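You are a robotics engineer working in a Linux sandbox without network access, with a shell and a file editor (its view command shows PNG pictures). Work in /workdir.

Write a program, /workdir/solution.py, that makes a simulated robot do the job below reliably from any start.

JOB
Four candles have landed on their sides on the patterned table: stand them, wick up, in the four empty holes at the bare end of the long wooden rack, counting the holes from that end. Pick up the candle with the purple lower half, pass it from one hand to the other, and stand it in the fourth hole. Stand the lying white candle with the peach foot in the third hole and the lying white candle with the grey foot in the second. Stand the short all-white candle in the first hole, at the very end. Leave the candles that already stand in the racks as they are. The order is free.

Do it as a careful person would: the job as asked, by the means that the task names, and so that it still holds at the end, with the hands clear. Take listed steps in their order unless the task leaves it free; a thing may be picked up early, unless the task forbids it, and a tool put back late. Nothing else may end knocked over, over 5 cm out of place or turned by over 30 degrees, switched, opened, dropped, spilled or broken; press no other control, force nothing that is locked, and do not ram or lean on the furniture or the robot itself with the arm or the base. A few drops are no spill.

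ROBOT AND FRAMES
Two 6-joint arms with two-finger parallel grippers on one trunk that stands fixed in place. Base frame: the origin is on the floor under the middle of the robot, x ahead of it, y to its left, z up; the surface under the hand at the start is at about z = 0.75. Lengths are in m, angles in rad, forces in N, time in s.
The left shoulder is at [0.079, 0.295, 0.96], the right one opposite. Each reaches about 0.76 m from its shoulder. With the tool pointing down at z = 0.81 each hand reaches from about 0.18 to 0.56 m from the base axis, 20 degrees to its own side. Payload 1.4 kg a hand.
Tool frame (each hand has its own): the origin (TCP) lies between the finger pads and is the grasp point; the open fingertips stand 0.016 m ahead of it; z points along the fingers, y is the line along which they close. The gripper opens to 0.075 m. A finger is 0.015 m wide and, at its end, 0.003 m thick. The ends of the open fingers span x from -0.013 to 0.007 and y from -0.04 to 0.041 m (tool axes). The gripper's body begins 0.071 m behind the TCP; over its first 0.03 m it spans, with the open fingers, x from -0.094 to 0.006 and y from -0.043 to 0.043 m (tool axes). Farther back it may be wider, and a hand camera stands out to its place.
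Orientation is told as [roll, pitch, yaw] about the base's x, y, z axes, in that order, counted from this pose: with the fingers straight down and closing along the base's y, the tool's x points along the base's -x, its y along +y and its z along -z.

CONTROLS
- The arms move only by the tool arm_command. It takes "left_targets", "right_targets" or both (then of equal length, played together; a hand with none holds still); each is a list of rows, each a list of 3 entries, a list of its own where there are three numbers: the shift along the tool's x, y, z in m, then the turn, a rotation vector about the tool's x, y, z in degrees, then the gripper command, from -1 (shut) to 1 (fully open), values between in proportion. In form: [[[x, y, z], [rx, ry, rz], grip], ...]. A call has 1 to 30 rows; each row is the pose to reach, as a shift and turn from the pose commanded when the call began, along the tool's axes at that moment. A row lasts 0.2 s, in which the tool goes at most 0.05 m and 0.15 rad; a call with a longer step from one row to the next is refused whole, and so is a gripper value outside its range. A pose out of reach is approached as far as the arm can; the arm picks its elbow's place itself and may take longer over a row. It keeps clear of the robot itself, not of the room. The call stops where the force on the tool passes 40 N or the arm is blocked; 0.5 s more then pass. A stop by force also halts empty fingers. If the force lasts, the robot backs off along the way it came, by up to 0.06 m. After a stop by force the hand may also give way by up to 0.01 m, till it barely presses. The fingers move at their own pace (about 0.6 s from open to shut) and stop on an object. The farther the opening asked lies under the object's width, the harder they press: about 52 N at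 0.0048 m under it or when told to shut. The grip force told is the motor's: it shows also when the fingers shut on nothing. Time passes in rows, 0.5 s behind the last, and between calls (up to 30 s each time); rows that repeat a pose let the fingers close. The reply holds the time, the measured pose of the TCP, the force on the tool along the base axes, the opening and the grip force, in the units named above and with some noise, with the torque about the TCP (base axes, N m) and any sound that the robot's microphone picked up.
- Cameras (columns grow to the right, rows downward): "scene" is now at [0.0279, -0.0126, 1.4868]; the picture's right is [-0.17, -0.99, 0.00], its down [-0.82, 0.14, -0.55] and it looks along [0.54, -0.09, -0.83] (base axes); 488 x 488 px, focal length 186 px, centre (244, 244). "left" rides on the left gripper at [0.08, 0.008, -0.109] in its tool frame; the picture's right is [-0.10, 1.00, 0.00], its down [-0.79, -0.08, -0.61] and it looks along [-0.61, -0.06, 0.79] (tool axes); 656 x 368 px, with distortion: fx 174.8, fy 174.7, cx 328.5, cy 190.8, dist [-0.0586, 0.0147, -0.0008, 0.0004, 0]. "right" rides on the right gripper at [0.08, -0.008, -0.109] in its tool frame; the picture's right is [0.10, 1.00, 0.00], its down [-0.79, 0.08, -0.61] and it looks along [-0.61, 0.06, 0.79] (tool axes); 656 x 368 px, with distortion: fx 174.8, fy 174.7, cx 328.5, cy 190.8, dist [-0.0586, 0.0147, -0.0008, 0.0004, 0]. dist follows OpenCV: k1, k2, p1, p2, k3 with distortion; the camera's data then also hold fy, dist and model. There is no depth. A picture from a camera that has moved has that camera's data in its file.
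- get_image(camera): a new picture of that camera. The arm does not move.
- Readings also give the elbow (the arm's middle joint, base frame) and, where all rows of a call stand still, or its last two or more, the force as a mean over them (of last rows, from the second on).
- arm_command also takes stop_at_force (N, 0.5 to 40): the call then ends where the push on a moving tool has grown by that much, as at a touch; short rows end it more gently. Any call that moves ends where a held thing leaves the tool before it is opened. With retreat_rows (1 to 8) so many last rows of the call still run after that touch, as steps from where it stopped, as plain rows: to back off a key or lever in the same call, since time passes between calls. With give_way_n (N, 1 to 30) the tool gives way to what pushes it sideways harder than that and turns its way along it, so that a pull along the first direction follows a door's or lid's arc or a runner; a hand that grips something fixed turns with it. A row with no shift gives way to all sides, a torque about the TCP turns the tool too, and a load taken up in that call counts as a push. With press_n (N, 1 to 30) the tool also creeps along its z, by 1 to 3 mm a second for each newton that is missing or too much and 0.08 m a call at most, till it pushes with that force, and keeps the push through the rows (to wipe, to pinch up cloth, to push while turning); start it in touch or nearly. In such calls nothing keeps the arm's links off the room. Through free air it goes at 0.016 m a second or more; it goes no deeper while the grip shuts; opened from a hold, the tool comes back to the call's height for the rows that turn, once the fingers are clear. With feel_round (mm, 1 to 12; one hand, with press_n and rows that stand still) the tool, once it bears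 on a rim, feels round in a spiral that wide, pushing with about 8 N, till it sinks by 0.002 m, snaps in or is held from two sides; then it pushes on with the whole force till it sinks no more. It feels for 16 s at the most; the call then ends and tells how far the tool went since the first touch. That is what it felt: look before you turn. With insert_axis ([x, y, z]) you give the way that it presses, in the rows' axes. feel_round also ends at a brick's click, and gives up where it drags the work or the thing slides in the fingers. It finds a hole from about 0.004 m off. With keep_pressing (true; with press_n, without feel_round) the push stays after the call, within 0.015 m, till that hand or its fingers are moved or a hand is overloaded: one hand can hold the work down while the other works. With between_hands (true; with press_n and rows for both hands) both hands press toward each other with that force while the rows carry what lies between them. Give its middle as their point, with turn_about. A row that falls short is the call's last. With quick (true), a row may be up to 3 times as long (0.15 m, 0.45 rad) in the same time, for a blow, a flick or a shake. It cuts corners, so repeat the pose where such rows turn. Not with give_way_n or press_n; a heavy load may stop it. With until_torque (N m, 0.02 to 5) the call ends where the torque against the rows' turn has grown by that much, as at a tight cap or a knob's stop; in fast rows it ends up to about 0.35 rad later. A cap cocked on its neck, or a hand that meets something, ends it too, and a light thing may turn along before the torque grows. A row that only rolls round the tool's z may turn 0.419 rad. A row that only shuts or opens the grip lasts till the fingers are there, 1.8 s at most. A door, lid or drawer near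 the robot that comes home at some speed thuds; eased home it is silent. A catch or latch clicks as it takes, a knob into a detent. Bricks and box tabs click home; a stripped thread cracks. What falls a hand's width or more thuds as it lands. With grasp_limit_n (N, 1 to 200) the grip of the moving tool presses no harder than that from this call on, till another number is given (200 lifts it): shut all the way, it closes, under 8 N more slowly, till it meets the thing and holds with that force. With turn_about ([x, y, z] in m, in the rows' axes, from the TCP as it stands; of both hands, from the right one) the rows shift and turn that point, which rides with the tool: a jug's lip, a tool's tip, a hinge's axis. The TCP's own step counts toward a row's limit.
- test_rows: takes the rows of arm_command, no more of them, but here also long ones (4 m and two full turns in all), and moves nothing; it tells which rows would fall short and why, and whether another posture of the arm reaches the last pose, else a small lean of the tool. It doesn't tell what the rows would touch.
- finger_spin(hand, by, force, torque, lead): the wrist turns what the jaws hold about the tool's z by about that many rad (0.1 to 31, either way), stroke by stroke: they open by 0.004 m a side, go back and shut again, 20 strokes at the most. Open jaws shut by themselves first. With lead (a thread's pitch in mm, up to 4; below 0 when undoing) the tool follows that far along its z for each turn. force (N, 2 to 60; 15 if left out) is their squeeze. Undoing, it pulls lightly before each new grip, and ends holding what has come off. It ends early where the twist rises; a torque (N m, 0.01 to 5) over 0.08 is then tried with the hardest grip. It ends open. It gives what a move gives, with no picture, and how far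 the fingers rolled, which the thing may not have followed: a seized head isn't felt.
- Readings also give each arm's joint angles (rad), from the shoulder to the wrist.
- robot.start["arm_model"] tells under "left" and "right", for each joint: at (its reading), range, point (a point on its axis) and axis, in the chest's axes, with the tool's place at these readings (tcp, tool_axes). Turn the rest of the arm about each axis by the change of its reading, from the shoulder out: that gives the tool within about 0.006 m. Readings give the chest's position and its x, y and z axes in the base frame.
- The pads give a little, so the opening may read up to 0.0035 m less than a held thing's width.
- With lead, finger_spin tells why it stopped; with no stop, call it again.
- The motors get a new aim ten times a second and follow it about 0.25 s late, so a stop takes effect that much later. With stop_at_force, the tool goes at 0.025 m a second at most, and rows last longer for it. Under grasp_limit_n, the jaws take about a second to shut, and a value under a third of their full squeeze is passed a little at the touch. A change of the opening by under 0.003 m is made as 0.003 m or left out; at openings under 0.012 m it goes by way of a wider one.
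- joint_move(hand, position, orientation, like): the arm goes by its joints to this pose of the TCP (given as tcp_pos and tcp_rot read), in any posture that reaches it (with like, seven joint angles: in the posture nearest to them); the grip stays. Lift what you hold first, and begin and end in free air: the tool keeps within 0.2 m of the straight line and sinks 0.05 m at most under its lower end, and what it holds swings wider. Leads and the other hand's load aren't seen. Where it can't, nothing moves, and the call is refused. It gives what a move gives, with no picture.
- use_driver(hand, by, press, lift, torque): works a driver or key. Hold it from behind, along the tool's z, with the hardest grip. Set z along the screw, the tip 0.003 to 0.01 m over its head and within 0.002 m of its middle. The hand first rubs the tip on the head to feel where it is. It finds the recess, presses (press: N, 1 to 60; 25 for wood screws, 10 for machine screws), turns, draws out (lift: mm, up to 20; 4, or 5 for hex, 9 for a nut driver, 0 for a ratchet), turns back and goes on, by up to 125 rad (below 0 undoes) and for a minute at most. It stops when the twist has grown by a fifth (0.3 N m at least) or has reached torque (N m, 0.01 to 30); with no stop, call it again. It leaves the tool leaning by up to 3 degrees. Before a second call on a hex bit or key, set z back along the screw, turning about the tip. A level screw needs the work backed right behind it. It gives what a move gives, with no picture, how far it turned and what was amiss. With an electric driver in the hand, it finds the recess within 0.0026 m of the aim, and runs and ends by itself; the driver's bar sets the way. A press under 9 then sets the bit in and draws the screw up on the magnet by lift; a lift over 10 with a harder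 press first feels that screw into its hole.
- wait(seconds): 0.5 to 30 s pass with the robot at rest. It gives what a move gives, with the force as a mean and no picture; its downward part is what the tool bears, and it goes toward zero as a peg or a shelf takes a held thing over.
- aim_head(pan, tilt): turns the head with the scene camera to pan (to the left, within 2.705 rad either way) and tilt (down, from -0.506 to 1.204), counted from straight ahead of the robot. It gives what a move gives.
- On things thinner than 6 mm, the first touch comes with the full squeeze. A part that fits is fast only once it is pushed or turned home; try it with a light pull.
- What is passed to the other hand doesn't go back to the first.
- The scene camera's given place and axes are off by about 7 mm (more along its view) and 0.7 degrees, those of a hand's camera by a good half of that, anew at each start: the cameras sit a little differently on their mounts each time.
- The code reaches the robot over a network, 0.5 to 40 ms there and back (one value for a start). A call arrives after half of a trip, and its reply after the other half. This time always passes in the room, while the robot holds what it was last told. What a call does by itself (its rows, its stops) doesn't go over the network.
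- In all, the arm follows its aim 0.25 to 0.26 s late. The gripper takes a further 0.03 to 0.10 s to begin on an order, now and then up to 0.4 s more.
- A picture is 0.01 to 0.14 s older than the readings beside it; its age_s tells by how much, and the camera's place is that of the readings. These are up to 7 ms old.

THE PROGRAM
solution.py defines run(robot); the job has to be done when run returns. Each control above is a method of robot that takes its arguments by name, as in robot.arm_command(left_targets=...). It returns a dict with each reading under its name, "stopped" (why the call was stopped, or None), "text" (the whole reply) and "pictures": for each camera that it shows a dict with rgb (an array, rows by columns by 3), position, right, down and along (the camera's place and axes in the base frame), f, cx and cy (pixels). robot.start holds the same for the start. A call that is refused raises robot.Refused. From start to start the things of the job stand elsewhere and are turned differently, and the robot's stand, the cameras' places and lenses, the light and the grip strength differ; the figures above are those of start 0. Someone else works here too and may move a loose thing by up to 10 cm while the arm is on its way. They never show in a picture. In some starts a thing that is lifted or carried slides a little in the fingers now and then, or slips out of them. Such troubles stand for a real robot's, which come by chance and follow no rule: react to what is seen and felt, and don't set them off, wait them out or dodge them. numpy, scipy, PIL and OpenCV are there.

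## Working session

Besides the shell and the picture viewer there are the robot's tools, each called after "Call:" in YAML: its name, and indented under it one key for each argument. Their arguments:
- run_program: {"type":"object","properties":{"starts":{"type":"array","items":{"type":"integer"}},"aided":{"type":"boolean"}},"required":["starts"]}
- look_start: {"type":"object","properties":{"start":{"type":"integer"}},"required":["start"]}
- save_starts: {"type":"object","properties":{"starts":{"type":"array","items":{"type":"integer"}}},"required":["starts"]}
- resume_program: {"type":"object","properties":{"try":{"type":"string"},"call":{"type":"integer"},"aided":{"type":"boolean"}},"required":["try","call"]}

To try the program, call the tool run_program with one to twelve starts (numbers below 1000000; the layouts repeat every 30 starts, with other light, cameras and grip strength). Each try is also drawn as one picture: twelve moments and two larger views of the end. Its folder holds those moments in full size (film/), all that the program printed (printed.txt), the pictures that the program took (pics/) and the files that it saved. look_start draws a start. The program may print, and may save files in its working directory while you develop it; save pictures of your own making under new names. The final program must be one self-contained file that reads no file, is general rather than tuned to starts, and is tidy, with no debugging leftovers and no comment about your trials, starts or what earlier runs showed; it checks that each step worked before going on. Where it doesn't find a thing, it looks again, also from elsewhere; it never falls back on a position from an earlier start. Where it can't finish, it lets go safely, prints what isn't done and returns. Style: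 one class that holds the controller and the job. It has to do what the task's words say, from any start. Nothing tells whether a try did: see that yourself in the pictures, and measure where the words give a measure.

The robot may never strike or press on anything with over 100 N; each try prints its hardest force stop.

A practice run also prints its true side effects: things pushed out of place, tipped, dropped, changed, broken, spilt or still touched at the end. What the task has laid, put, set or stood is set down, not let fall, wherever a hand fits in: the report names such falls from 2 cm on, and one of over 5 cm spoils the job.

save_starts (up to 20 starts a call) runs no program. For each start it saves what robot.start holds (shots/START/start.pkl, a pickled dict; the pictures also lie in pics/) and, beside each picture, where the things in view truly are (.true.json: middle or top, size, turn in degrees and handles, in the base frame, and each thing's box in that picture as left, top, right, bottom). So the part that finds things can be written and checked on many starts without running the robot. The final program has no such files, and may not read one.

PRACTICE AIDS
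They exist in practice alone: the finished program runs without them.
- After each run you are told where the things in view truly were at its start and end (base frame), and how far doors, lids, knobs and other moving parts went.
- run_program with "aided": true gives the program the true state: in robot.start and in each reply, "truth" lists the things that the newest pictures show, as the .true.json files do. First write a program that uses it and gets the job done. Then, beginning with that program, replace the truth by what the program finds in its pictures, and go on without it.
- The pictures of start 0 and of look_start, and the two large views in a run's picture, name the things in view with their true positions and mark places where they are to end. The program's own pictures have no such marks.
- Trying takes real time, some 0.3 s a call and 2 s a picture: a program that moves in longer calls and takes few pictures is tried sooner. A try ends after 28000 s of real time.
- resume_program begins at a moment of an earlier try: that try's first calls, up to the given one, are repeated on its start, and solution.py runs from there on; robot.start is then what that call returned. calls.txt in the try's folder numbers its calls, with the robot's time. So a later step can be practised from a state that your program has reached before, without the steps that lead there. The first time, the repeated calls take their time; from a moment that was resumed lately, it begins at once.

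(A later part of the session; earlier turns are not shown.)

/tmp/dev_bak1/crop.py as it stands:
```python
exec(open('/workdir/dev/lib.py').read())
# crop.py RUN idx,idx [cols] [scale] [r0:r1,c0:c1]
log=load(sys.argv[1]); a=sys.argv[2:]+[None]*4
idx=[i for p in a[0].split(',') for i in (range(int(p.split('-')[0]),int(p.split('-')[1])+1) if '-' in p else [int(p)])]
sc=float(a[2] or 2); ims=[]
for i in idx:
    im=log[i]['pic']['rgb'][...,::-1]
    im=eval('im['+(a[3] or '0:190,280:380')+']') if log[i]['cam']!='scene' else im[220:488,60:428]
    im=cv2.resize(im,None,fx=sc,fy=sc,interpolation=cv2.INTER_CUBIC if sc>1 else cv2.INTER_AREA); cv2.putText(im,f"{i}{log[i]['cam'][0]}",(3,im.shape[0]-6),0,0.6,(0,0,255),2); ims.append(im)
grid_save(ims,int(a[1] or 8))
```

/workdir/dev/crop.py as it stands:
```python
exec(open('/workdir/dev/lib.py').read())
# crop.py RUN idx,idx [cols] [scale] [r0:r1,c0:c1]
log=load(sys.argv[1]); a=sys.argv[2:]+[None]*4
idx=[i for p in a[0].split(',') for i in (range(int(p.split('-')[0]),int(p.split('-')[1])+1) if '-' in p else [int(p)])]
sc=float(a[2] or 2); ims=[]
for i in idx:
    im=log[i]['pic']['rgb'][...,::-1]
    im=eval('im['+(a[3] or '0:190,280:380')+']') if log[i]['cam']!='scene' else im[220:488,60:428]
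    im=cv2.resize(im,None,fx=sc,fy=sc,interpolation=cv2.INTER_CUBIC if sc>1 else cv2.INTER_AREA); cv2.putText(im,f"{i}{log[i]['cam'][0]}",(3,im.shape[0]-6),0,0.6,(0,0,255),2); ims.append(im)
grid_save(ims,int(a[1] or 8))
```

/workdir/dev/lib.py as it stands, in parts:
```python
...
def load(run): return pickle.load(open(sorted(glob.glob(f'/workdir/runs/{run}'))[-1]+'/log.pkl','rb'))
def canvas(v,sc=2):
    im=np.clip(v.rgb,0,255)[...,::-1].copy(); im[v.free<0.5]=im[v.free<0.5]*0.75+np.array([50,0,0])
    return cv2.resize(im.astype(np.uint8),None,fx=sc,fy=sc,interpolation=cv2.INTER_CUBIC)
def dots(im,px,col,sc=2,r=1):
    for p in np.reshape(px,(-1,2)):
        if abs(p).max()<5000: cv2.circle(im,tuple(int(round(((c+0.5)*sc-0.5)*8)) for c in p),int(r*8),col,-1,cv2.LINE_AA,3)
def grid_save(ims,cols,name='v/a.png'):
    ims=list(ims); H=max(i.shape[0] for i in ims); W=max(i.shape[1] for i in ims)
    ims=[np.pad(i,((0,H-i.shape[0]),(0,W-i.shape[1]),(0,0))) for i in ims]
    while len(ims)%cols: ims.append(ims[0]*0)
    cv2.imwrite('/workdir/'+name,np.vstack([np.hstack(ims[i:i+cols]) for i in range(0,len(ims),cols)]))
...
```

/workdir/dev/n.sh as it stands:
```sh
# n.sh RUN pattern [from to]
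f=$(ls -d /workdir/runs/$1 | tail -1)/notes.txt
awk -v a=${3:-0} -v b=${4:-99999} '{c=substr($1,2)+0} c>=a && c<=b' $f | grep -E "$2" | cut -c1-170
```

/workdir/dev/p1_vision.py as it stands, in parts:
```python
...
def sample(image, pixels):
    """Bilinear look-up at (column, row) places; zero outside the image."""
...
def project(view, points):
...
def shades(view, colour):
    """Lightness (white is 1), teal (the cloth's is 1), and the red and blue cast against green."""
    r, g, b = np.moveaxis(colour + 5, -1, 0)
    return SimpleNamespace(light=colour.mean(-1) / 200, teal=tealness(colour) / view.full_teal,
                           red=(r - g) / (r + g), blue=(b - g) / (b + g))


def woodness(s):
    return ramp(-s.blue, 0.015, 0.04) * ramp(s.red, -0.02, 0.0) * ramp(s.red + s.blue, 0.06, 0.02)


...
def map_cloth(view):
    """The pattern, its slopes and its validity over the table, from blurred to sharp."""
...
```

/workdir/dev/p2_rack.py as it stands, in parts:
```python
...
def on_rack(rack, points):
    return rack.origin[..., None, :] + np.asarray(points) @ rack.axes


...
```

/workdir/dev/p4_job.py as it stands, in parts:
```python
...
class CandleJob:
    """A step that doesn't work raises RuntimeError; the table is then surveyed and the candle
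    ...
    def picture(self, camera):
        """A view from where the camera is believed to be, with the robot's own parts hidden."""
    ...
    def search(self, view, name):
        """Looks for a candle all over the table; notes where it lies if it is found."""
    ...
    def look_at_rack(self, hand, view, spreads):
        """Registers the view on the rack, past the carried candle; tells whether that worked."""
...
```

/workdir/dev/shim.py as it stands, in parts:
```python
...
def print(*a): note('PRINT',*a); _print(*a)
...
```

```bash
cd /workdir; dev/n.sh 013_start19 'rack|search|plan |look|locate' 0 46; cat > dev/ins.py <<'E'
# per insertion summary
import sys,re,glob
for run in sorted(sum((glob.glob(f'/workdir/runs/{r}') for r in sys.argv[1:]),[])):
    cur=None; name=None
    for l in open(run+'/notes.txt'):
        w=l.split()
        if len(w)<3: continue
        if w[2]=='plan': name=w[3]+' '+w[4][0]; 
        if w[2]=='stage': cur=dict(c=w[0]+' '+w[1],hov=0,ent=0,t=0,n=[],touch='',st=w[3],errs=[])
        if not cur: continue
        if w[2]=='ins':
            cur['hov']+=1; cur['n'].append(int(w[w.index('n')+1])); m=re.search(r'err \[(.*)\]',l)
            if m: cur['errs'].append([round(float(x)) for x in m.group(1).split()])
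            cur['tilt']=(round(float(re.search(r'tilt \[(\S+)',l).group(1))),w[-1])
        if w[2]=='held': cur['ent']+=1; cur['t']=int(w[4])
        if w[2]=='touch': cur['touch']=w[3]
        if w[2] in('seated','PRINT'):
            print(run.split('start')[1],cur['c'],name,'hov',cur['hov']-cur['ent'],'ent',cur['ent'],'t',cur['t'],cur['touch'][:4],'n',min(cur['n']+[99]),max(cur['n']+[0]),'err',cur['errs'][:1]+cur['errs'][-1:],cur.get('tilt'),' '.join(w[3:])[:45]); cur=None
E
python dev/ins.py '013_*'
```

```text
c5 p1 rack [0.508 -0.080 0.797] [0.006 1.000 0.000] 0.878 [0.508 -0.080 0.797] [0.657 0.667 0.669 0.638 0.167 0.704] [-0.001 -0.000 0.001]
c5 p1 search purple [0.186 0.131 0.761] -89.823 0.138
c5 p1 search peach [0.677 0.416 0.761] -138.860 0.348
c5 p1 search grey [0.538 0.241 0.761] 31.527 0.216
c5 p1 search short [0.280 -0.046 0.761] 0.000 0.310
c5 p1 plan short right stand (0.130 0.008 0.068 24.000)
c7 p2 look right 0.932 [12.2 5.2 -1.2] [1.0 -2.8 -4.4]
c7 p2 search short [0.281 -0.047 0.761] -0.267 0.526
c7 p2 plan short right stand (0.150 0.007 0.068 24.000)
c9 p3 look right 0.921 [10.3 5.0 -6.4] [1.3 -3.2 -5.0]
c9 p3 locate [0.398 -0.184 0.000] -0.267 0.456
c13 p4 look right 0.914 [10.8 4.6 -6.4] [1.2 -3.2 -5.0]
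c44 p18 rack [0.508 -0.080 0.797] [0.006 1.000 0.000] 0.977 [0.510 -0.080 0.797] [0.175 0.654 0.634 0.630 0.141 0.715] [-0.001 -0.000 0.001]
c44 p18 search purple [0.186 0.130 0.761] -89.825 0.137
c44 p18 search peach [0.678 0.415 0.761] -139.335 0.349
c44 p18 search grey [0.538 0.243 0.761] 31.053 0.224
c45 p19 rack [0.508 -0.080 0.797] [0.006 1.000 0.000] 0.965 [0.510 -0.080 0.797] [0.167 0.656 0.635 0.625 0.138 0.714] [-0.001 -0.000 0.001]
c45 p19 search purple [0.186 -0.056 0.761] 90.177 0.136
c45 p19 search peach [0.679 0.417 0.761] -138.860 0.343
c45 p19 search grey [0.538 0.242 0.761] 31.056 0.217
c46 p20 rack [0.508 -0.080 0.797] [0.006 1.000 0.000] 0.967 [0.510 -0.080 0.797] [0.167 0.656 0.634 0.622 0.135 0.713] [-0.001 -0.000 0.001]
c46 p20 search purple [0.186 -0.056 0.761] 90.177 0.136
c46 p20 search peach [0.679 0.417 0.761] -138.860 0.344
c46 p20 search grey [0.538 0.242 0.761] 31.056 0.221
12 c16 p5 short r hov 3 ent 7 t 0  n 93 116 err [[-1, -1, 1], [0, 1, 0]] (6, '6') [1.7 -0.1 -24.5] 0.006
12 c51 p20 peach l hov 4 ent 7 t 0  n 27 59 err [[2, 0, 0], [2, 0, 0]] (6, '6') [1.8 2.0 -24.1] 0.007
12 c88 p36 grey r hov 2 ent 8 t 0  n 47 72 err [[1, 0, 0], [1, 0, 0]] (6, '6') [3.1 1.6 -24.2] 0.006
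12 c137 p56 purple r hov 4 ent 23 t 17 7.40 n 0 18 err [[2, 8, -1], [2, 7, 1]] (6, '8') [5.6 -0.0 -23.6] 0.007
19 c16 p5 short r hov 3 ent 9 t 0  n 93 117 err [[1, 1, 0], [-1, -1, 0]] (6, '6') [2.0 -0.2 -23.7] 0.007
2 c24 p8 short r hov 5 ent 8 t 0  n 94 111 err [[-2, -1, 0], [0, -2, 0]] (6, '6') [2.9 1.1 -23.3] 0.007
2 c65 p26 peach l hov 3 ent 6 t 0  n 37 62 err [[1, 0, 0], [1, 1, 0]] (6, '6') [-0.2 0.6 -24.5] 0.006
2 c101 p41 grey r hov 3 ent 28 t 18 0.00 n 46 72 err [[-3, -1, 0], [-4, -1, 0]] (5, '7') [3.2 0.2 -23.6] 0.007
2 c192 p82 purple r hov 3 ent 7 t 0  n 23 28 err [[2, -1, 0], [2, 0, -1]] (6, '6') [0.3 -0.2 -25.5] 0.005
3 c16 p5 short r hov 2 ent 9 t 0  n 80 102 err [[0, -1, 0], [1, 0, 0]] (6, '6') [1.2 1.5 -24.5] 0.006
3 c53 p21 peach l hov 3 ent 9 t 0  n 37 57 err [[1, 1, 0], [1, 0, -1]] (7, '6') [2.4 -1.5 -25.3] 0.005
3 c101 p41 grey l hov 4 ent 7 t 0  n 37 51 err [[2, 0, 0], [0, 0, -1]] (6, '5') [2.3 -1.2 -24.7] 0.006
3 c166 p66 purple r hov 3 ent 8 t 0  n 23 31 err [[2, -1, 0], [2, -1, 0]] (6, '6') [2.7 -1.5 -25.9] 0.005
7 c16 p5 short r hov 3 ent 7 t 0  n 94 117 err [[-1, -1, 0], [0, 0, -2]] (6, '7') [0.7 0.1 -25.7] 0.005
7 c51 p20 peach l hov 3 ent 7 t 0  n 35 53 err [[-2, 0, -1], [-1, 0, 0]] (6, '7') [0.7 1.1 -24.2] 0.006
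7 c86 p35 grey l hov 3 ent 10 t 0  n 14 24 err [[-8, 1, 2], [-8, 2, 2]] (5, '11') [1.7 0.5 -23.3] 0.007
7 c141 p58 purple r hov 5 ent 39 t 30 11.2 n 19 28 err [[0, 3, 1], [11, -1, -5]] (5, '5') Setback: the candle doesn't go into its hole
7 c248 p108 purple l hov 3 ent 8 t 0  n 23 39 err [[1, 0, 1], [2, 0, 0]] (6, '6') [2.2 1.8 -24.8] 0.006
```

```bash
cd /workdir; python dev/crop.py 013_start19 1 1 3.4; cp v/a.png v/b.png; dev/n.sh 013_start12 'ins|hold|held|touch|passed|stage|offer' 120 175 | cut -c1-120 | grep -v held; dev/n.sh 013_start7 'ins|touch|held' 150 200 | cut -c1-120 | sed 'N;s/\n.*held/ held/' | head -30; python dev/crop.py 013_start12 55,56,58,62,68,74 3 0.8 0:368,0:656
```

```text
c120 p50 hold right True [29.4 0.2 -1.3] (-0.200 -0.400 0.473 0.511 [18.3 8.2] [0.174 0.163] 0.174)
c124 p51 hold right True [29.4 0.2 -1.3] (0.000 -0.400 0.717 0.564 [-0.0 -9.8] [0.505 0.259] 0.064)
c125 p52 offer [-1.000 -0.500 0.000] 0.271
c127 p53 offer [0.500 -0.250 0.250] 0.213
c129 p54 offer [0.000 0.250 -0.250] 0.193
c131 p54 passed [86.5 0.4 33.3] [-0.931 0.000 -0.366] planned [82.7 0.0 35.6] [-0.927 0.000 -0.375]
c135 p55 hold left True [86.1 0.2 33.2] (-0.200 -0.400 0.663 0.640 [0.4 -6.0] [0.653 0.566] 0.049)
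c137 p56 hold left True [86.1 0.2 33.2] (0.000 -0.200 0.483 0.762 [0.0 -1.8] [0.867 0.540] 0.054)
c137 p56 stage 0.321
c139 p57 hold left True [86.3 -0.0 33.2] (0.200 -0.600 0.493 0.781 [-0.2 -12.4] [0.809 0.639] 0.062)
c139 p57 ins [-7.8 -2.0 16.2] tilt [6.6 -0.6] n 18 lag 0 err [2.3 7.8 -1.1] truetilt 8
c141 p58 hold left True [86.5 -0.0 33.3] (0.000 -0.600 0.512 0.818 [-0.2 -7.8] [0.963 0.985] 0.052)
c141 p58 ins [-9.6 2.1 13.1] tilt [6.8 -1.3] n 14 lag -2 err [-2.2 7.5 1.7] truetilt 9
c143 p59 hold left True [86.5 -0.0 33.3] (0.000 -0.600 0.522 0.829 [0.0 -7.2] [0.974 0.965] 0.053)
c143 p59 ins [-8.3 2.5 11.7] tilt [6.6 -1.2] n 13 lag -3 err [-5.2 7.1 4.4] truetilt 8
c145 p60 hold left True [86.5 -0.0 33.3] (0.000 -0.600 0.531 0.821 [0.0 -6.8] [0.982 0.996] 0.053)
c145 p60 ins [-3.8 0.1 8.0] tilt [6.4 -1.0] n 13 lag -6 err [-5.1 6.1 3.7] truetilt 8
c146 p61 ins [-2.7 0.1 7.3] tilt [6.3 -0.9] n 12 lag -6 err [-4.2 6.2 3.1] truetilt 8
c148 p62 ins [-2.9 -0.2 6.8] tilt [6.2 -1.0] n 13 lag -4 err [-4.6 6.8 3.7] truetilt 8
c150 p63 ins [-0.6 -0.1 4.7] tilt [6.0 -0.8] n 13 lag -3 err [-4.8 6.2 3.6] truetilt 8
c152 p64 ins [0.9 -1.2 5.1] tilt [5.7 -0.6] n 14 lag 0 err [-4.8 6.6 4.0] truetilt 7
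c154 p65 ins [1.7 -1.6 4.4] tilt [5.3 -0.4] n 14 lag 2 err [-4.7 6.6 3.4] truetilt 7
c156 p66 ins [3.0 -2.2 4.0] tilt [5.1 -0.0] n 13 lag 3 err [-3.9 6.8 3.1] truetilt 7
c156 p66 touch 7.401
c158 p67 ins [9.7 -3.1 0.3] tilt [4.7 0.3] n 13 lag 3 err [3.0 5.5 -0.5] truetilt 6
c160 p68 ins [5.2 -1.1 1.4] tilt [4.7 0.6] n 13 lag 3 err [0.5 5.0 0.5] truetilt 6
c162 p69 ins [2.8 0.9 1.4] tilt [4.6 0.6] n 2 lag 3 err [0.9 5.0 0.5] truetilt 6
c164 p70 ins [2.0 0.2 1.3] tilt [4.6 0.6] n 2 lag 3 err [0.1 4.3 0.4] truetilt 6
c166 p71 ins [0.5 0.7 1.2] tilt [4.7 0.5] n 0 lag 3 err [-0.3 3.7 1.3] truetilt 6
c168 p72 ins [-0.276 0.836 0.472] tilt [4.7 0.4] n 2 lag 2 err [0.1 4.5 0.6] truetilt 6
c170 p73 ins [-1.3 0.6 -0.0] tilt [4.8 0.3] n 1 lag 3 err [0.2 4.2 0.1] truetilt 6
c172 p74 ins [-1.5 0.7 -0.0] tilt [4.7 0.2] n 1 lag 3 err [-0.2 4.1 0.1] truetilt 6
c174 p75 ins [-1.6 0.6 -0.0] tilt [4.7 0.2] n 2 lag 3 err [-0.3 4.0 0.1] truetilt 6
c151 p63 ins [-1.9 -0.2 8.0] tilt [6.8 -0.7] n 27 lag -10 err [0.566 -0.573 -0.359] truetilt 7
c152 p64 ins [-1.5 -0.6 8.0] tilt [6.9 -0.6] n 27 lag -10 err [1.1 -0.7 -0.4] truetilt 7
c152 p64    held 0 0
c154 p65 ins [-1.3 -0.0 7.0] tilt [6.7 -0.4] n 26 lag -9 err [0.9 -1.7 0.7] truetilt 7
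c154 p65    held 0.609 0
c156 p66 ins [-0.6 -0.4 7.0] tilt [6.3 -0.1] n 27 lag -6 err [0.958 -0.614 -0.201] truetilt 6
c156 p66    held 3.855 0
c158 p67 ins [-2.3 0.8 4.6] tilt [6.4 -0.2] n 26 lag -5 err [0.320 -0.551 0.431] truetilt 6
c158 p67    held 4.018 0
c160 p68 ins [-0.4 -0.6 6.1] tilt [5.8 0.2] n 28 lag -1 err [1.2 -1.2 0.0] truetilt 6
c160 p68    held 7.934 0
c162 p69 ins [-0.4 -0.5 6.1] tilt [5.9 0.2] n 28 lag -1 err [0.2 -1.1 -0.0] truetilt 6
c162 p69    held 7.201 1
c162 p69 touch 11.233
c164 p70 ins [4.8 2.2 -5.0] tilt [6.4 -0.2] n 23 lag -6 err [10.6 -2.3 -5.2] truetilt 6 held 0 2
c166 p71 ins [5.1 2.3 -5.2] tilt [6.2 -0.1] n 23 lag -6 err [10.5 -1.8 -5.4] truetilt 6 held 0.704 2
c168 p72 ins [2.8 -0.6 -5.7] tilt [6.0 -0.1] n 23 lag -5 err [10.7 -1.8 -5.8] truetilt 6 held 1.115 2
c170 p73 ins [3.2 -0.8 -5.6] tilt [5.5 0.1] n 23 lag -2 err [11.1 -1.6 -5.6] truetilt 6 held 4.028 2
c172 p74 ins [4.1 -0.8 -5.8] tilt [4.9 0.4] n 23 lag 1 err [10.8 -1.0 -5.7] truetilt 5 held 6.942 2
c174 p75 ins [4.0 -0.9 -5.7] tilt [4.5 0.5] n 23 lag 1 err [10.9 -0.8 -5.5] truetilt 5 held 7.227 3
c176 p76 ins [2.3 -0.1 -5.4] tilt [4.5 0.6] n 23 lag 1 err [10.2 -0.9 -5.3] truetilt 5 held 7.104 4
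c178 p77 ins [1.7 -0.1 -5.5] tilt [4.5 0.6] n 23 lag 0 err [10.6 -0.9 -5.3] truetilt 5 held 6.900 5
c180 p78 ins [1.0 -0.2 -5.5] tilt [4.4 0.6] n 23 lag 1 err [10.8 -1.0 -5.3] truetilt 5 held 7.100 6
c182 p79 ins [0.3 0.6 -5.4] tilt [4.5 0.7] n 23 lag 1 err [11.1 -1.0 -5.2] truetilt 5 held 7.300 7
c184 p80 ins [-1.0 0.3 -5.2] tilt [4.5 0.6] n 23 lag 0 err [10.9 -1.5 -6.1] truetilt 5 held 6.900 8
c186 p81 ins [-1.8 0.3 -5.1] tilt [4.5 0.6] n 23 lag 1 err [11.2 -0.5 -6.0] truetilt 5 held 7.400 9
c188 p82 ins [-2.6 0.3 -5.2] tilt [4.5 0.6] n 23 lag 0 err [11.4 -0.5 -6.0] truetilt 5 held 6.800 10
c190 p83 ins [-3.5 -1.0 -5.2] tilt [4.5 0.6] n 23 lag 1 err [10.4 -0.7 -6.0] truetilt 5 held 6.995 11
c192 p84 ins [-3.6 -0.9 -5.1] tilt [4.5 0.7] n 23 lag 1 err [11.2 -0.6 -6.0] truetilt 5 held 7.106 12
c194 p85 ins [-3.8 -1.0 -5.1] tilt [4.5 0.6] n 23 lag 0 err [11.1 -0.8 -5.9] truetilt 5 held 6.398 13
```

View /workdir/v/b.png

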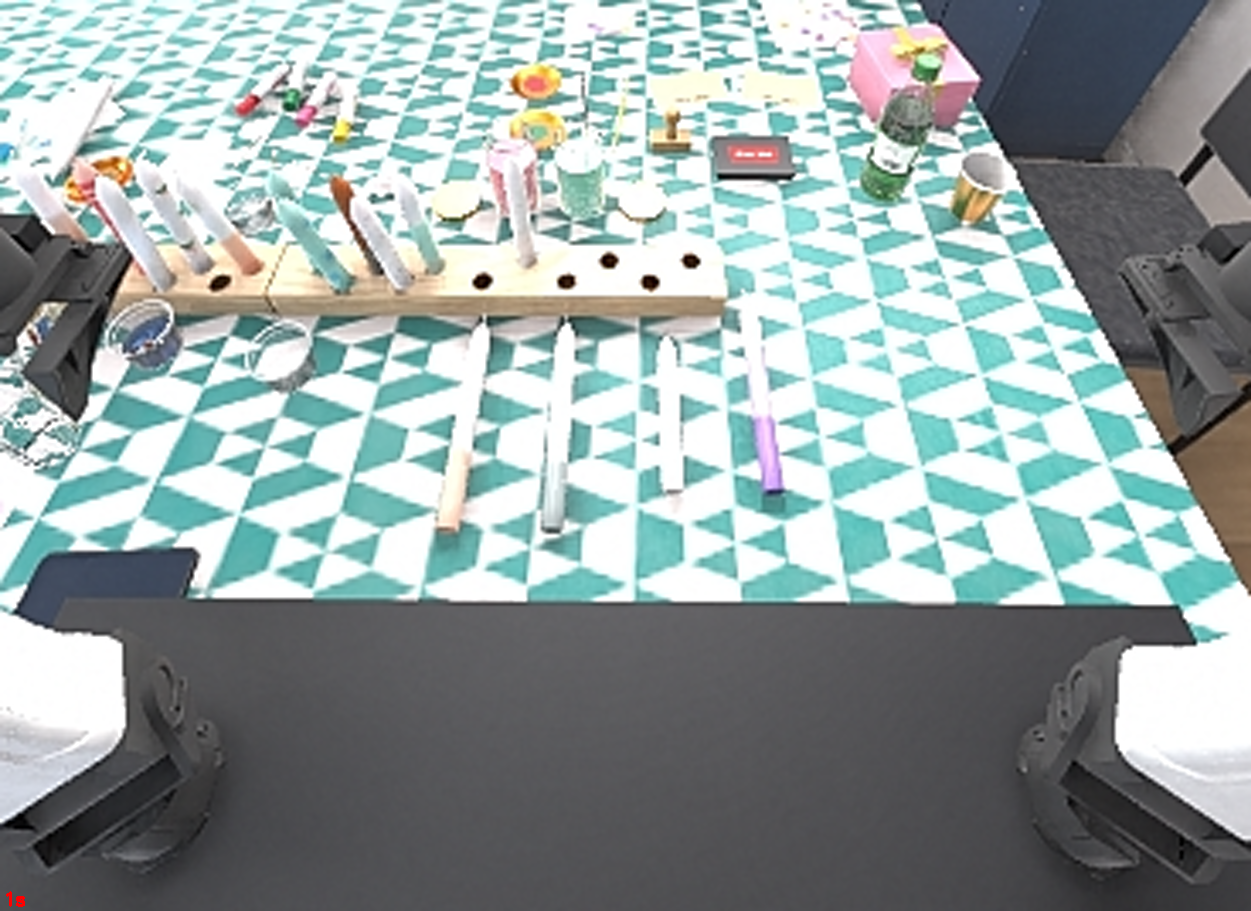

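View /workdir/v/a.png

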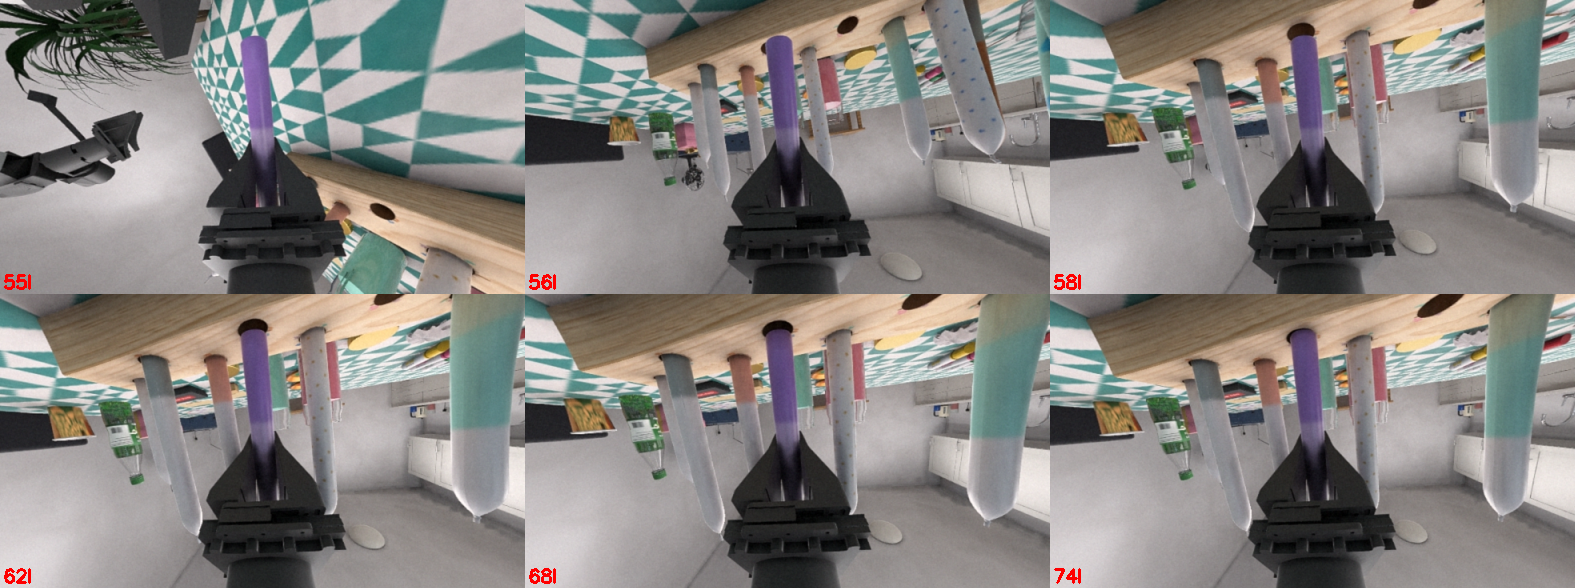

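```bash
cd /workdir; cat >> dev/lib.py <<'E'
class FakeRobot:
    class Refused(Exception): pass
    def get_image(s,camera): return {'pictures':{camera:s.pic}}
def job_at(log,i):
    import copy
    e=log[i]; j=CandleJob.__new__(CandleJob); vars(j).update(copy.deepcopy(e['job'])); j.state=e['r']; j.robot=FakeRobot(); j.robot.pic=e['pic']; return j
def cloth_at(log,i):
    k=max(k for k in range(i+1) if log[k]['cam']=='scene'); j=job_at(log,k); v=j.picture('scene'); v.p=v.p-j.head_error; return map_cloth(v)
E
cat > dev/t_r.py <<'E'
exec(open('/workdir/dev/lib.py').read())
ims=[]
for a in sys.argv[1:]:
    run,i=a.split(':'); log=load(run); i=int(i); j=job_at(log,i); h=log[i]['cam']; v=j.picture(h)
    ok=j.look_at_rack(h,v,[0.006]); at,to,w,m=v.debug; im=canvas(v,1)
    wd=woodness(shades(v,v.colour))
    dots(im,at,(0,0,255),1); dots(im,to[w>0.1],(0,255,0),1); ims+=[im[:180],np.dstack([(wd*255).astype(np.uint8)]*3)[:180]]
    print(ok,v.match,v.white,m)
grid_save(ims,2)
E
python dev/t_r.py 013_start12:56 013_start12:58 013_start7:60 013_start19:7
```

```text
True 25.153595 [210.691 205.133 204.006] [ 0.    -0.006  0.002  0.011 -0.001 -0.013  0.039 -0.014]
True 14.054197 [225.284 218.326 217.122] [ 0.006  0.003 -0.    -0.01  -0.001  0.005 -0.145 -0.011]
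True 19.12831 [248.494 252.227 253.185] [-0.003  0.005 -0.001 -0.022  0.002  0.001  0.086  0.026]
True 115.49873 [241.282 241.034 242.623] [ 0.     0.    -0.     0.001  0.003  0.002 -0.059  0.133]
```

View /workdir/v/a.png

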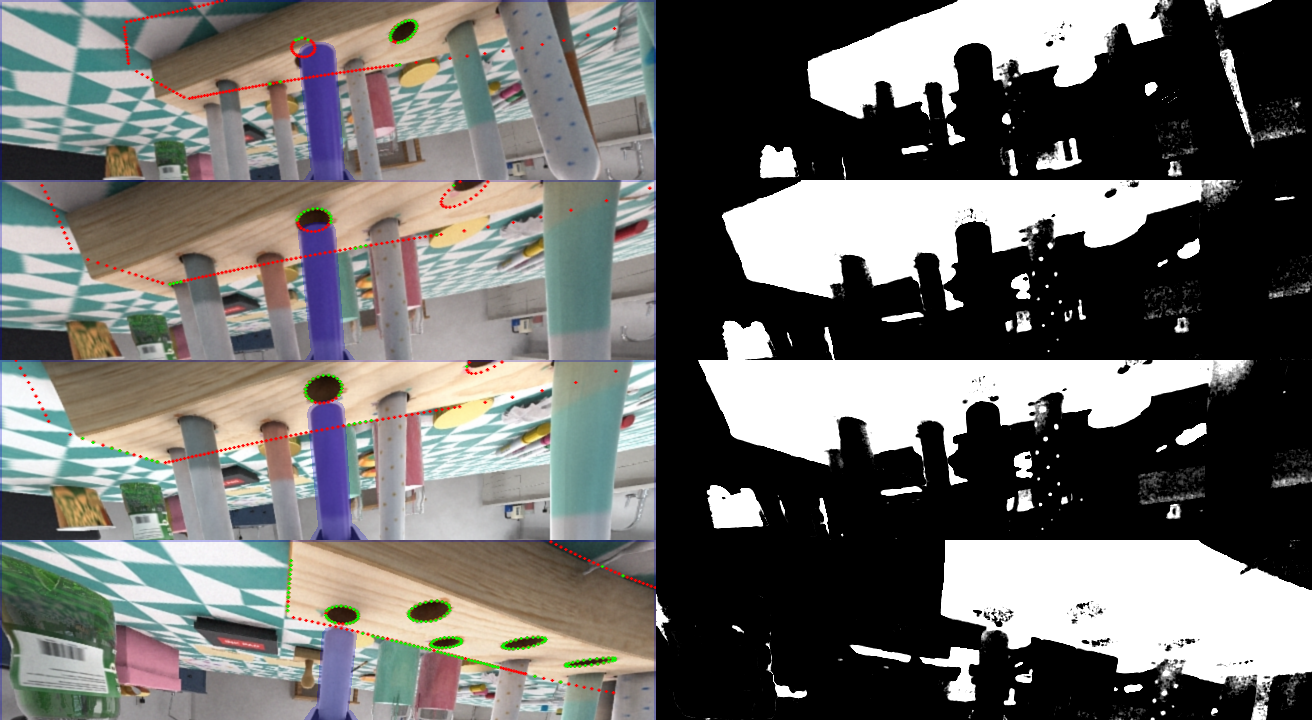

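Call:
save_starts:
  starts: [30,31,32,33,34,35,36,37,38,39,40,41,42,43,44,45,46,47,48,49]

```text
shots/30: start.pkl, pics/000_scene.true.json, pics/000_right.true.json, pics/000_left.true.json
shots/31: start.pkl, pics/000_scene.true.json, pics/000_right.true.json, pics/000_left.true.json
shots/32: start.pkl, pics/000_scene.true.json, pics/000_right.true.json, pics/000_left.true.json
shots/33: start.pkl, pics/000_scene.true.json, pics/000_right.true.json, pics/000_left.true.json
shots/34: start.pkl, pics/000_scene.true.json, pics/000_right.true.json, pics/000_left.true.json
shots/35: start.pkl, pics/000_scene.true.json, pics/000_right.true.json, pics/000_left.true.json
shots/36: start.pkl, pics/000_scene.true.json, pics/000_right.true.json, pics/000_left.true.json
shots/37: start.pkl, pics/000_scene.true.json, pics/000_right.true.json, pics/000_left.true.json
shots/38: start.pkl, pics/000_scene.true.json, pics/000_right.true.json, pics/000_left.true.json
shots/39: start.pkl, pics/000_scene.true.json, pics/000_right.true.json, pics/000_left.true.json
shots/40: start.pkl, pics/000_scene.true.json, pics/000_right.true.json, pics/000_left.true.json
shots/41: start.pkl, pics/000_scene.true.json, pics/000_right.true.json, pics/000_left.true.json
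shots/42: start.pkl, pics/000_scene.true.json, pics/000_right.true.json, pics/000_left.true.json
shots/43: start.pkl, pics/000_scene.true.json, pics/000_right.true.json, pics/000_left.true.json
shots/44: start.pkl, pics/000_scene.true.json, pics/000_right.true.json, pics/000_left.true.json
shots/45: start.pkl, pics/000_scene.true.json, pics/000_right.true.json, pics/000_left.true.json
shots/46: start.pkl, pics/000_scene.true.json, pics/000_right.true.json, pics/000_left.true.json
shots/47: start.pkl, pics/000_scene.true.json, pics/000_right.true.json, pics/000_left.true.json
shots/48: start.pkl, pics/000_scene.true.json, pics/000_right.true.json, pics/000_left.true.json
shots/49: start.pkl, pics/000_scene.true.json, pics/000_right.true.json, pics/000_left.true.json
```

```bash
cd /workdir; python - <<'E'
import json
for t in json.load(open('shots/30/pics/000_scene.true.json')) if isinstance(json.load(open('shots/30/pics/000_scene.true.json')),list) else json.load(open('shots/30/pics/000_scene.true.json'))['things']:
    if 'rack' in t['name']: print({k:v for k,v in t.items() if k!='box'})
E
cat > dev/t_r2.py <<'E'
exec(open('/workdir/dev/lib.py').read())
# rectify well-registered views on the rack's top plane and front plane
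ims=[]
for a in sys.argv[1:]:
    run,i=a.split(':'); log=load(run); i=int(i); j=job_at(log,i); h=log[i]['cam']; v=j.picture(h)
    j.look_at_rack(h,v,[0.009]); j.look_at_rack(h,v,[0]); print(v.match)
    x,y=np.meshgrid(np.arange(-0.06,0.26,0.0005),np.arange(0.05,-0.05,-0.0005))
    near=np.sign(((v.p-j.rack.origin)@j.rack.axes.T)[1])
    top=sample(v.rgb,project(v,on_rack(j.rack,np.stack([x,y,x*0],-1).reshape(-1,3)).reshape(x.shape+(3,))))
    fr=sample(v.rgb,project(v,on_rack(j.rack,np.stack([x,x*0+near*0.035,y-0.04],-1).reshape(-1,3)).reshape(x.shape+(3,))))
    top=np.clip(top[...,::-1],0,255).astype(np.uint8).copy(); fr=np.clip(fr[...,::-1],0,255).astype(np.uint8).copy()
    top[[30,170],::4]=(0,0,255); top[::4,42]=(0,0,255); fr[[20,114],::4]=(0,0,255); fr[::4,42]=(0,0,255)
    ims+=[top,fr]
grid_save(ims,2)
E
python dev/t_r2.py 013_start19:5 013_start12:5 013_start3:5 013_start7:20 012_start0:10
```

```text
{'name': 'third free rack hole', 'top': [0.532, 0.118, 0.773], 'size': [0.024, 0.024], 'yaw': 90.0}
{'name': 'fourth free rack hole', 'top': [0.562, 0.068, 0.773], 'size': [0.024, 0.024], 'yaw': 90.0}
{'name': 'fifth free rack hole', 'top': [0.532, 0.018, 0.773], 'size': [0.024, 0.024], 'yaw': 90.0}
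{'name': 'last free rack hole', 'top': [0.562, -0.032, 0.773], 'size': [0.024, 0.024], 'yaw': 90.0}
{'name': 'end drying rack', 'centre': [0.548, 0.2, 0.773], 'size': [0.542, 0.07, 0.047], 'yaw': 90.0, 'tilt': 0, 'foot_top_z': [0.75, 0.797]}
118.91312
117.557175
118.10214
63.376152
47.0
```

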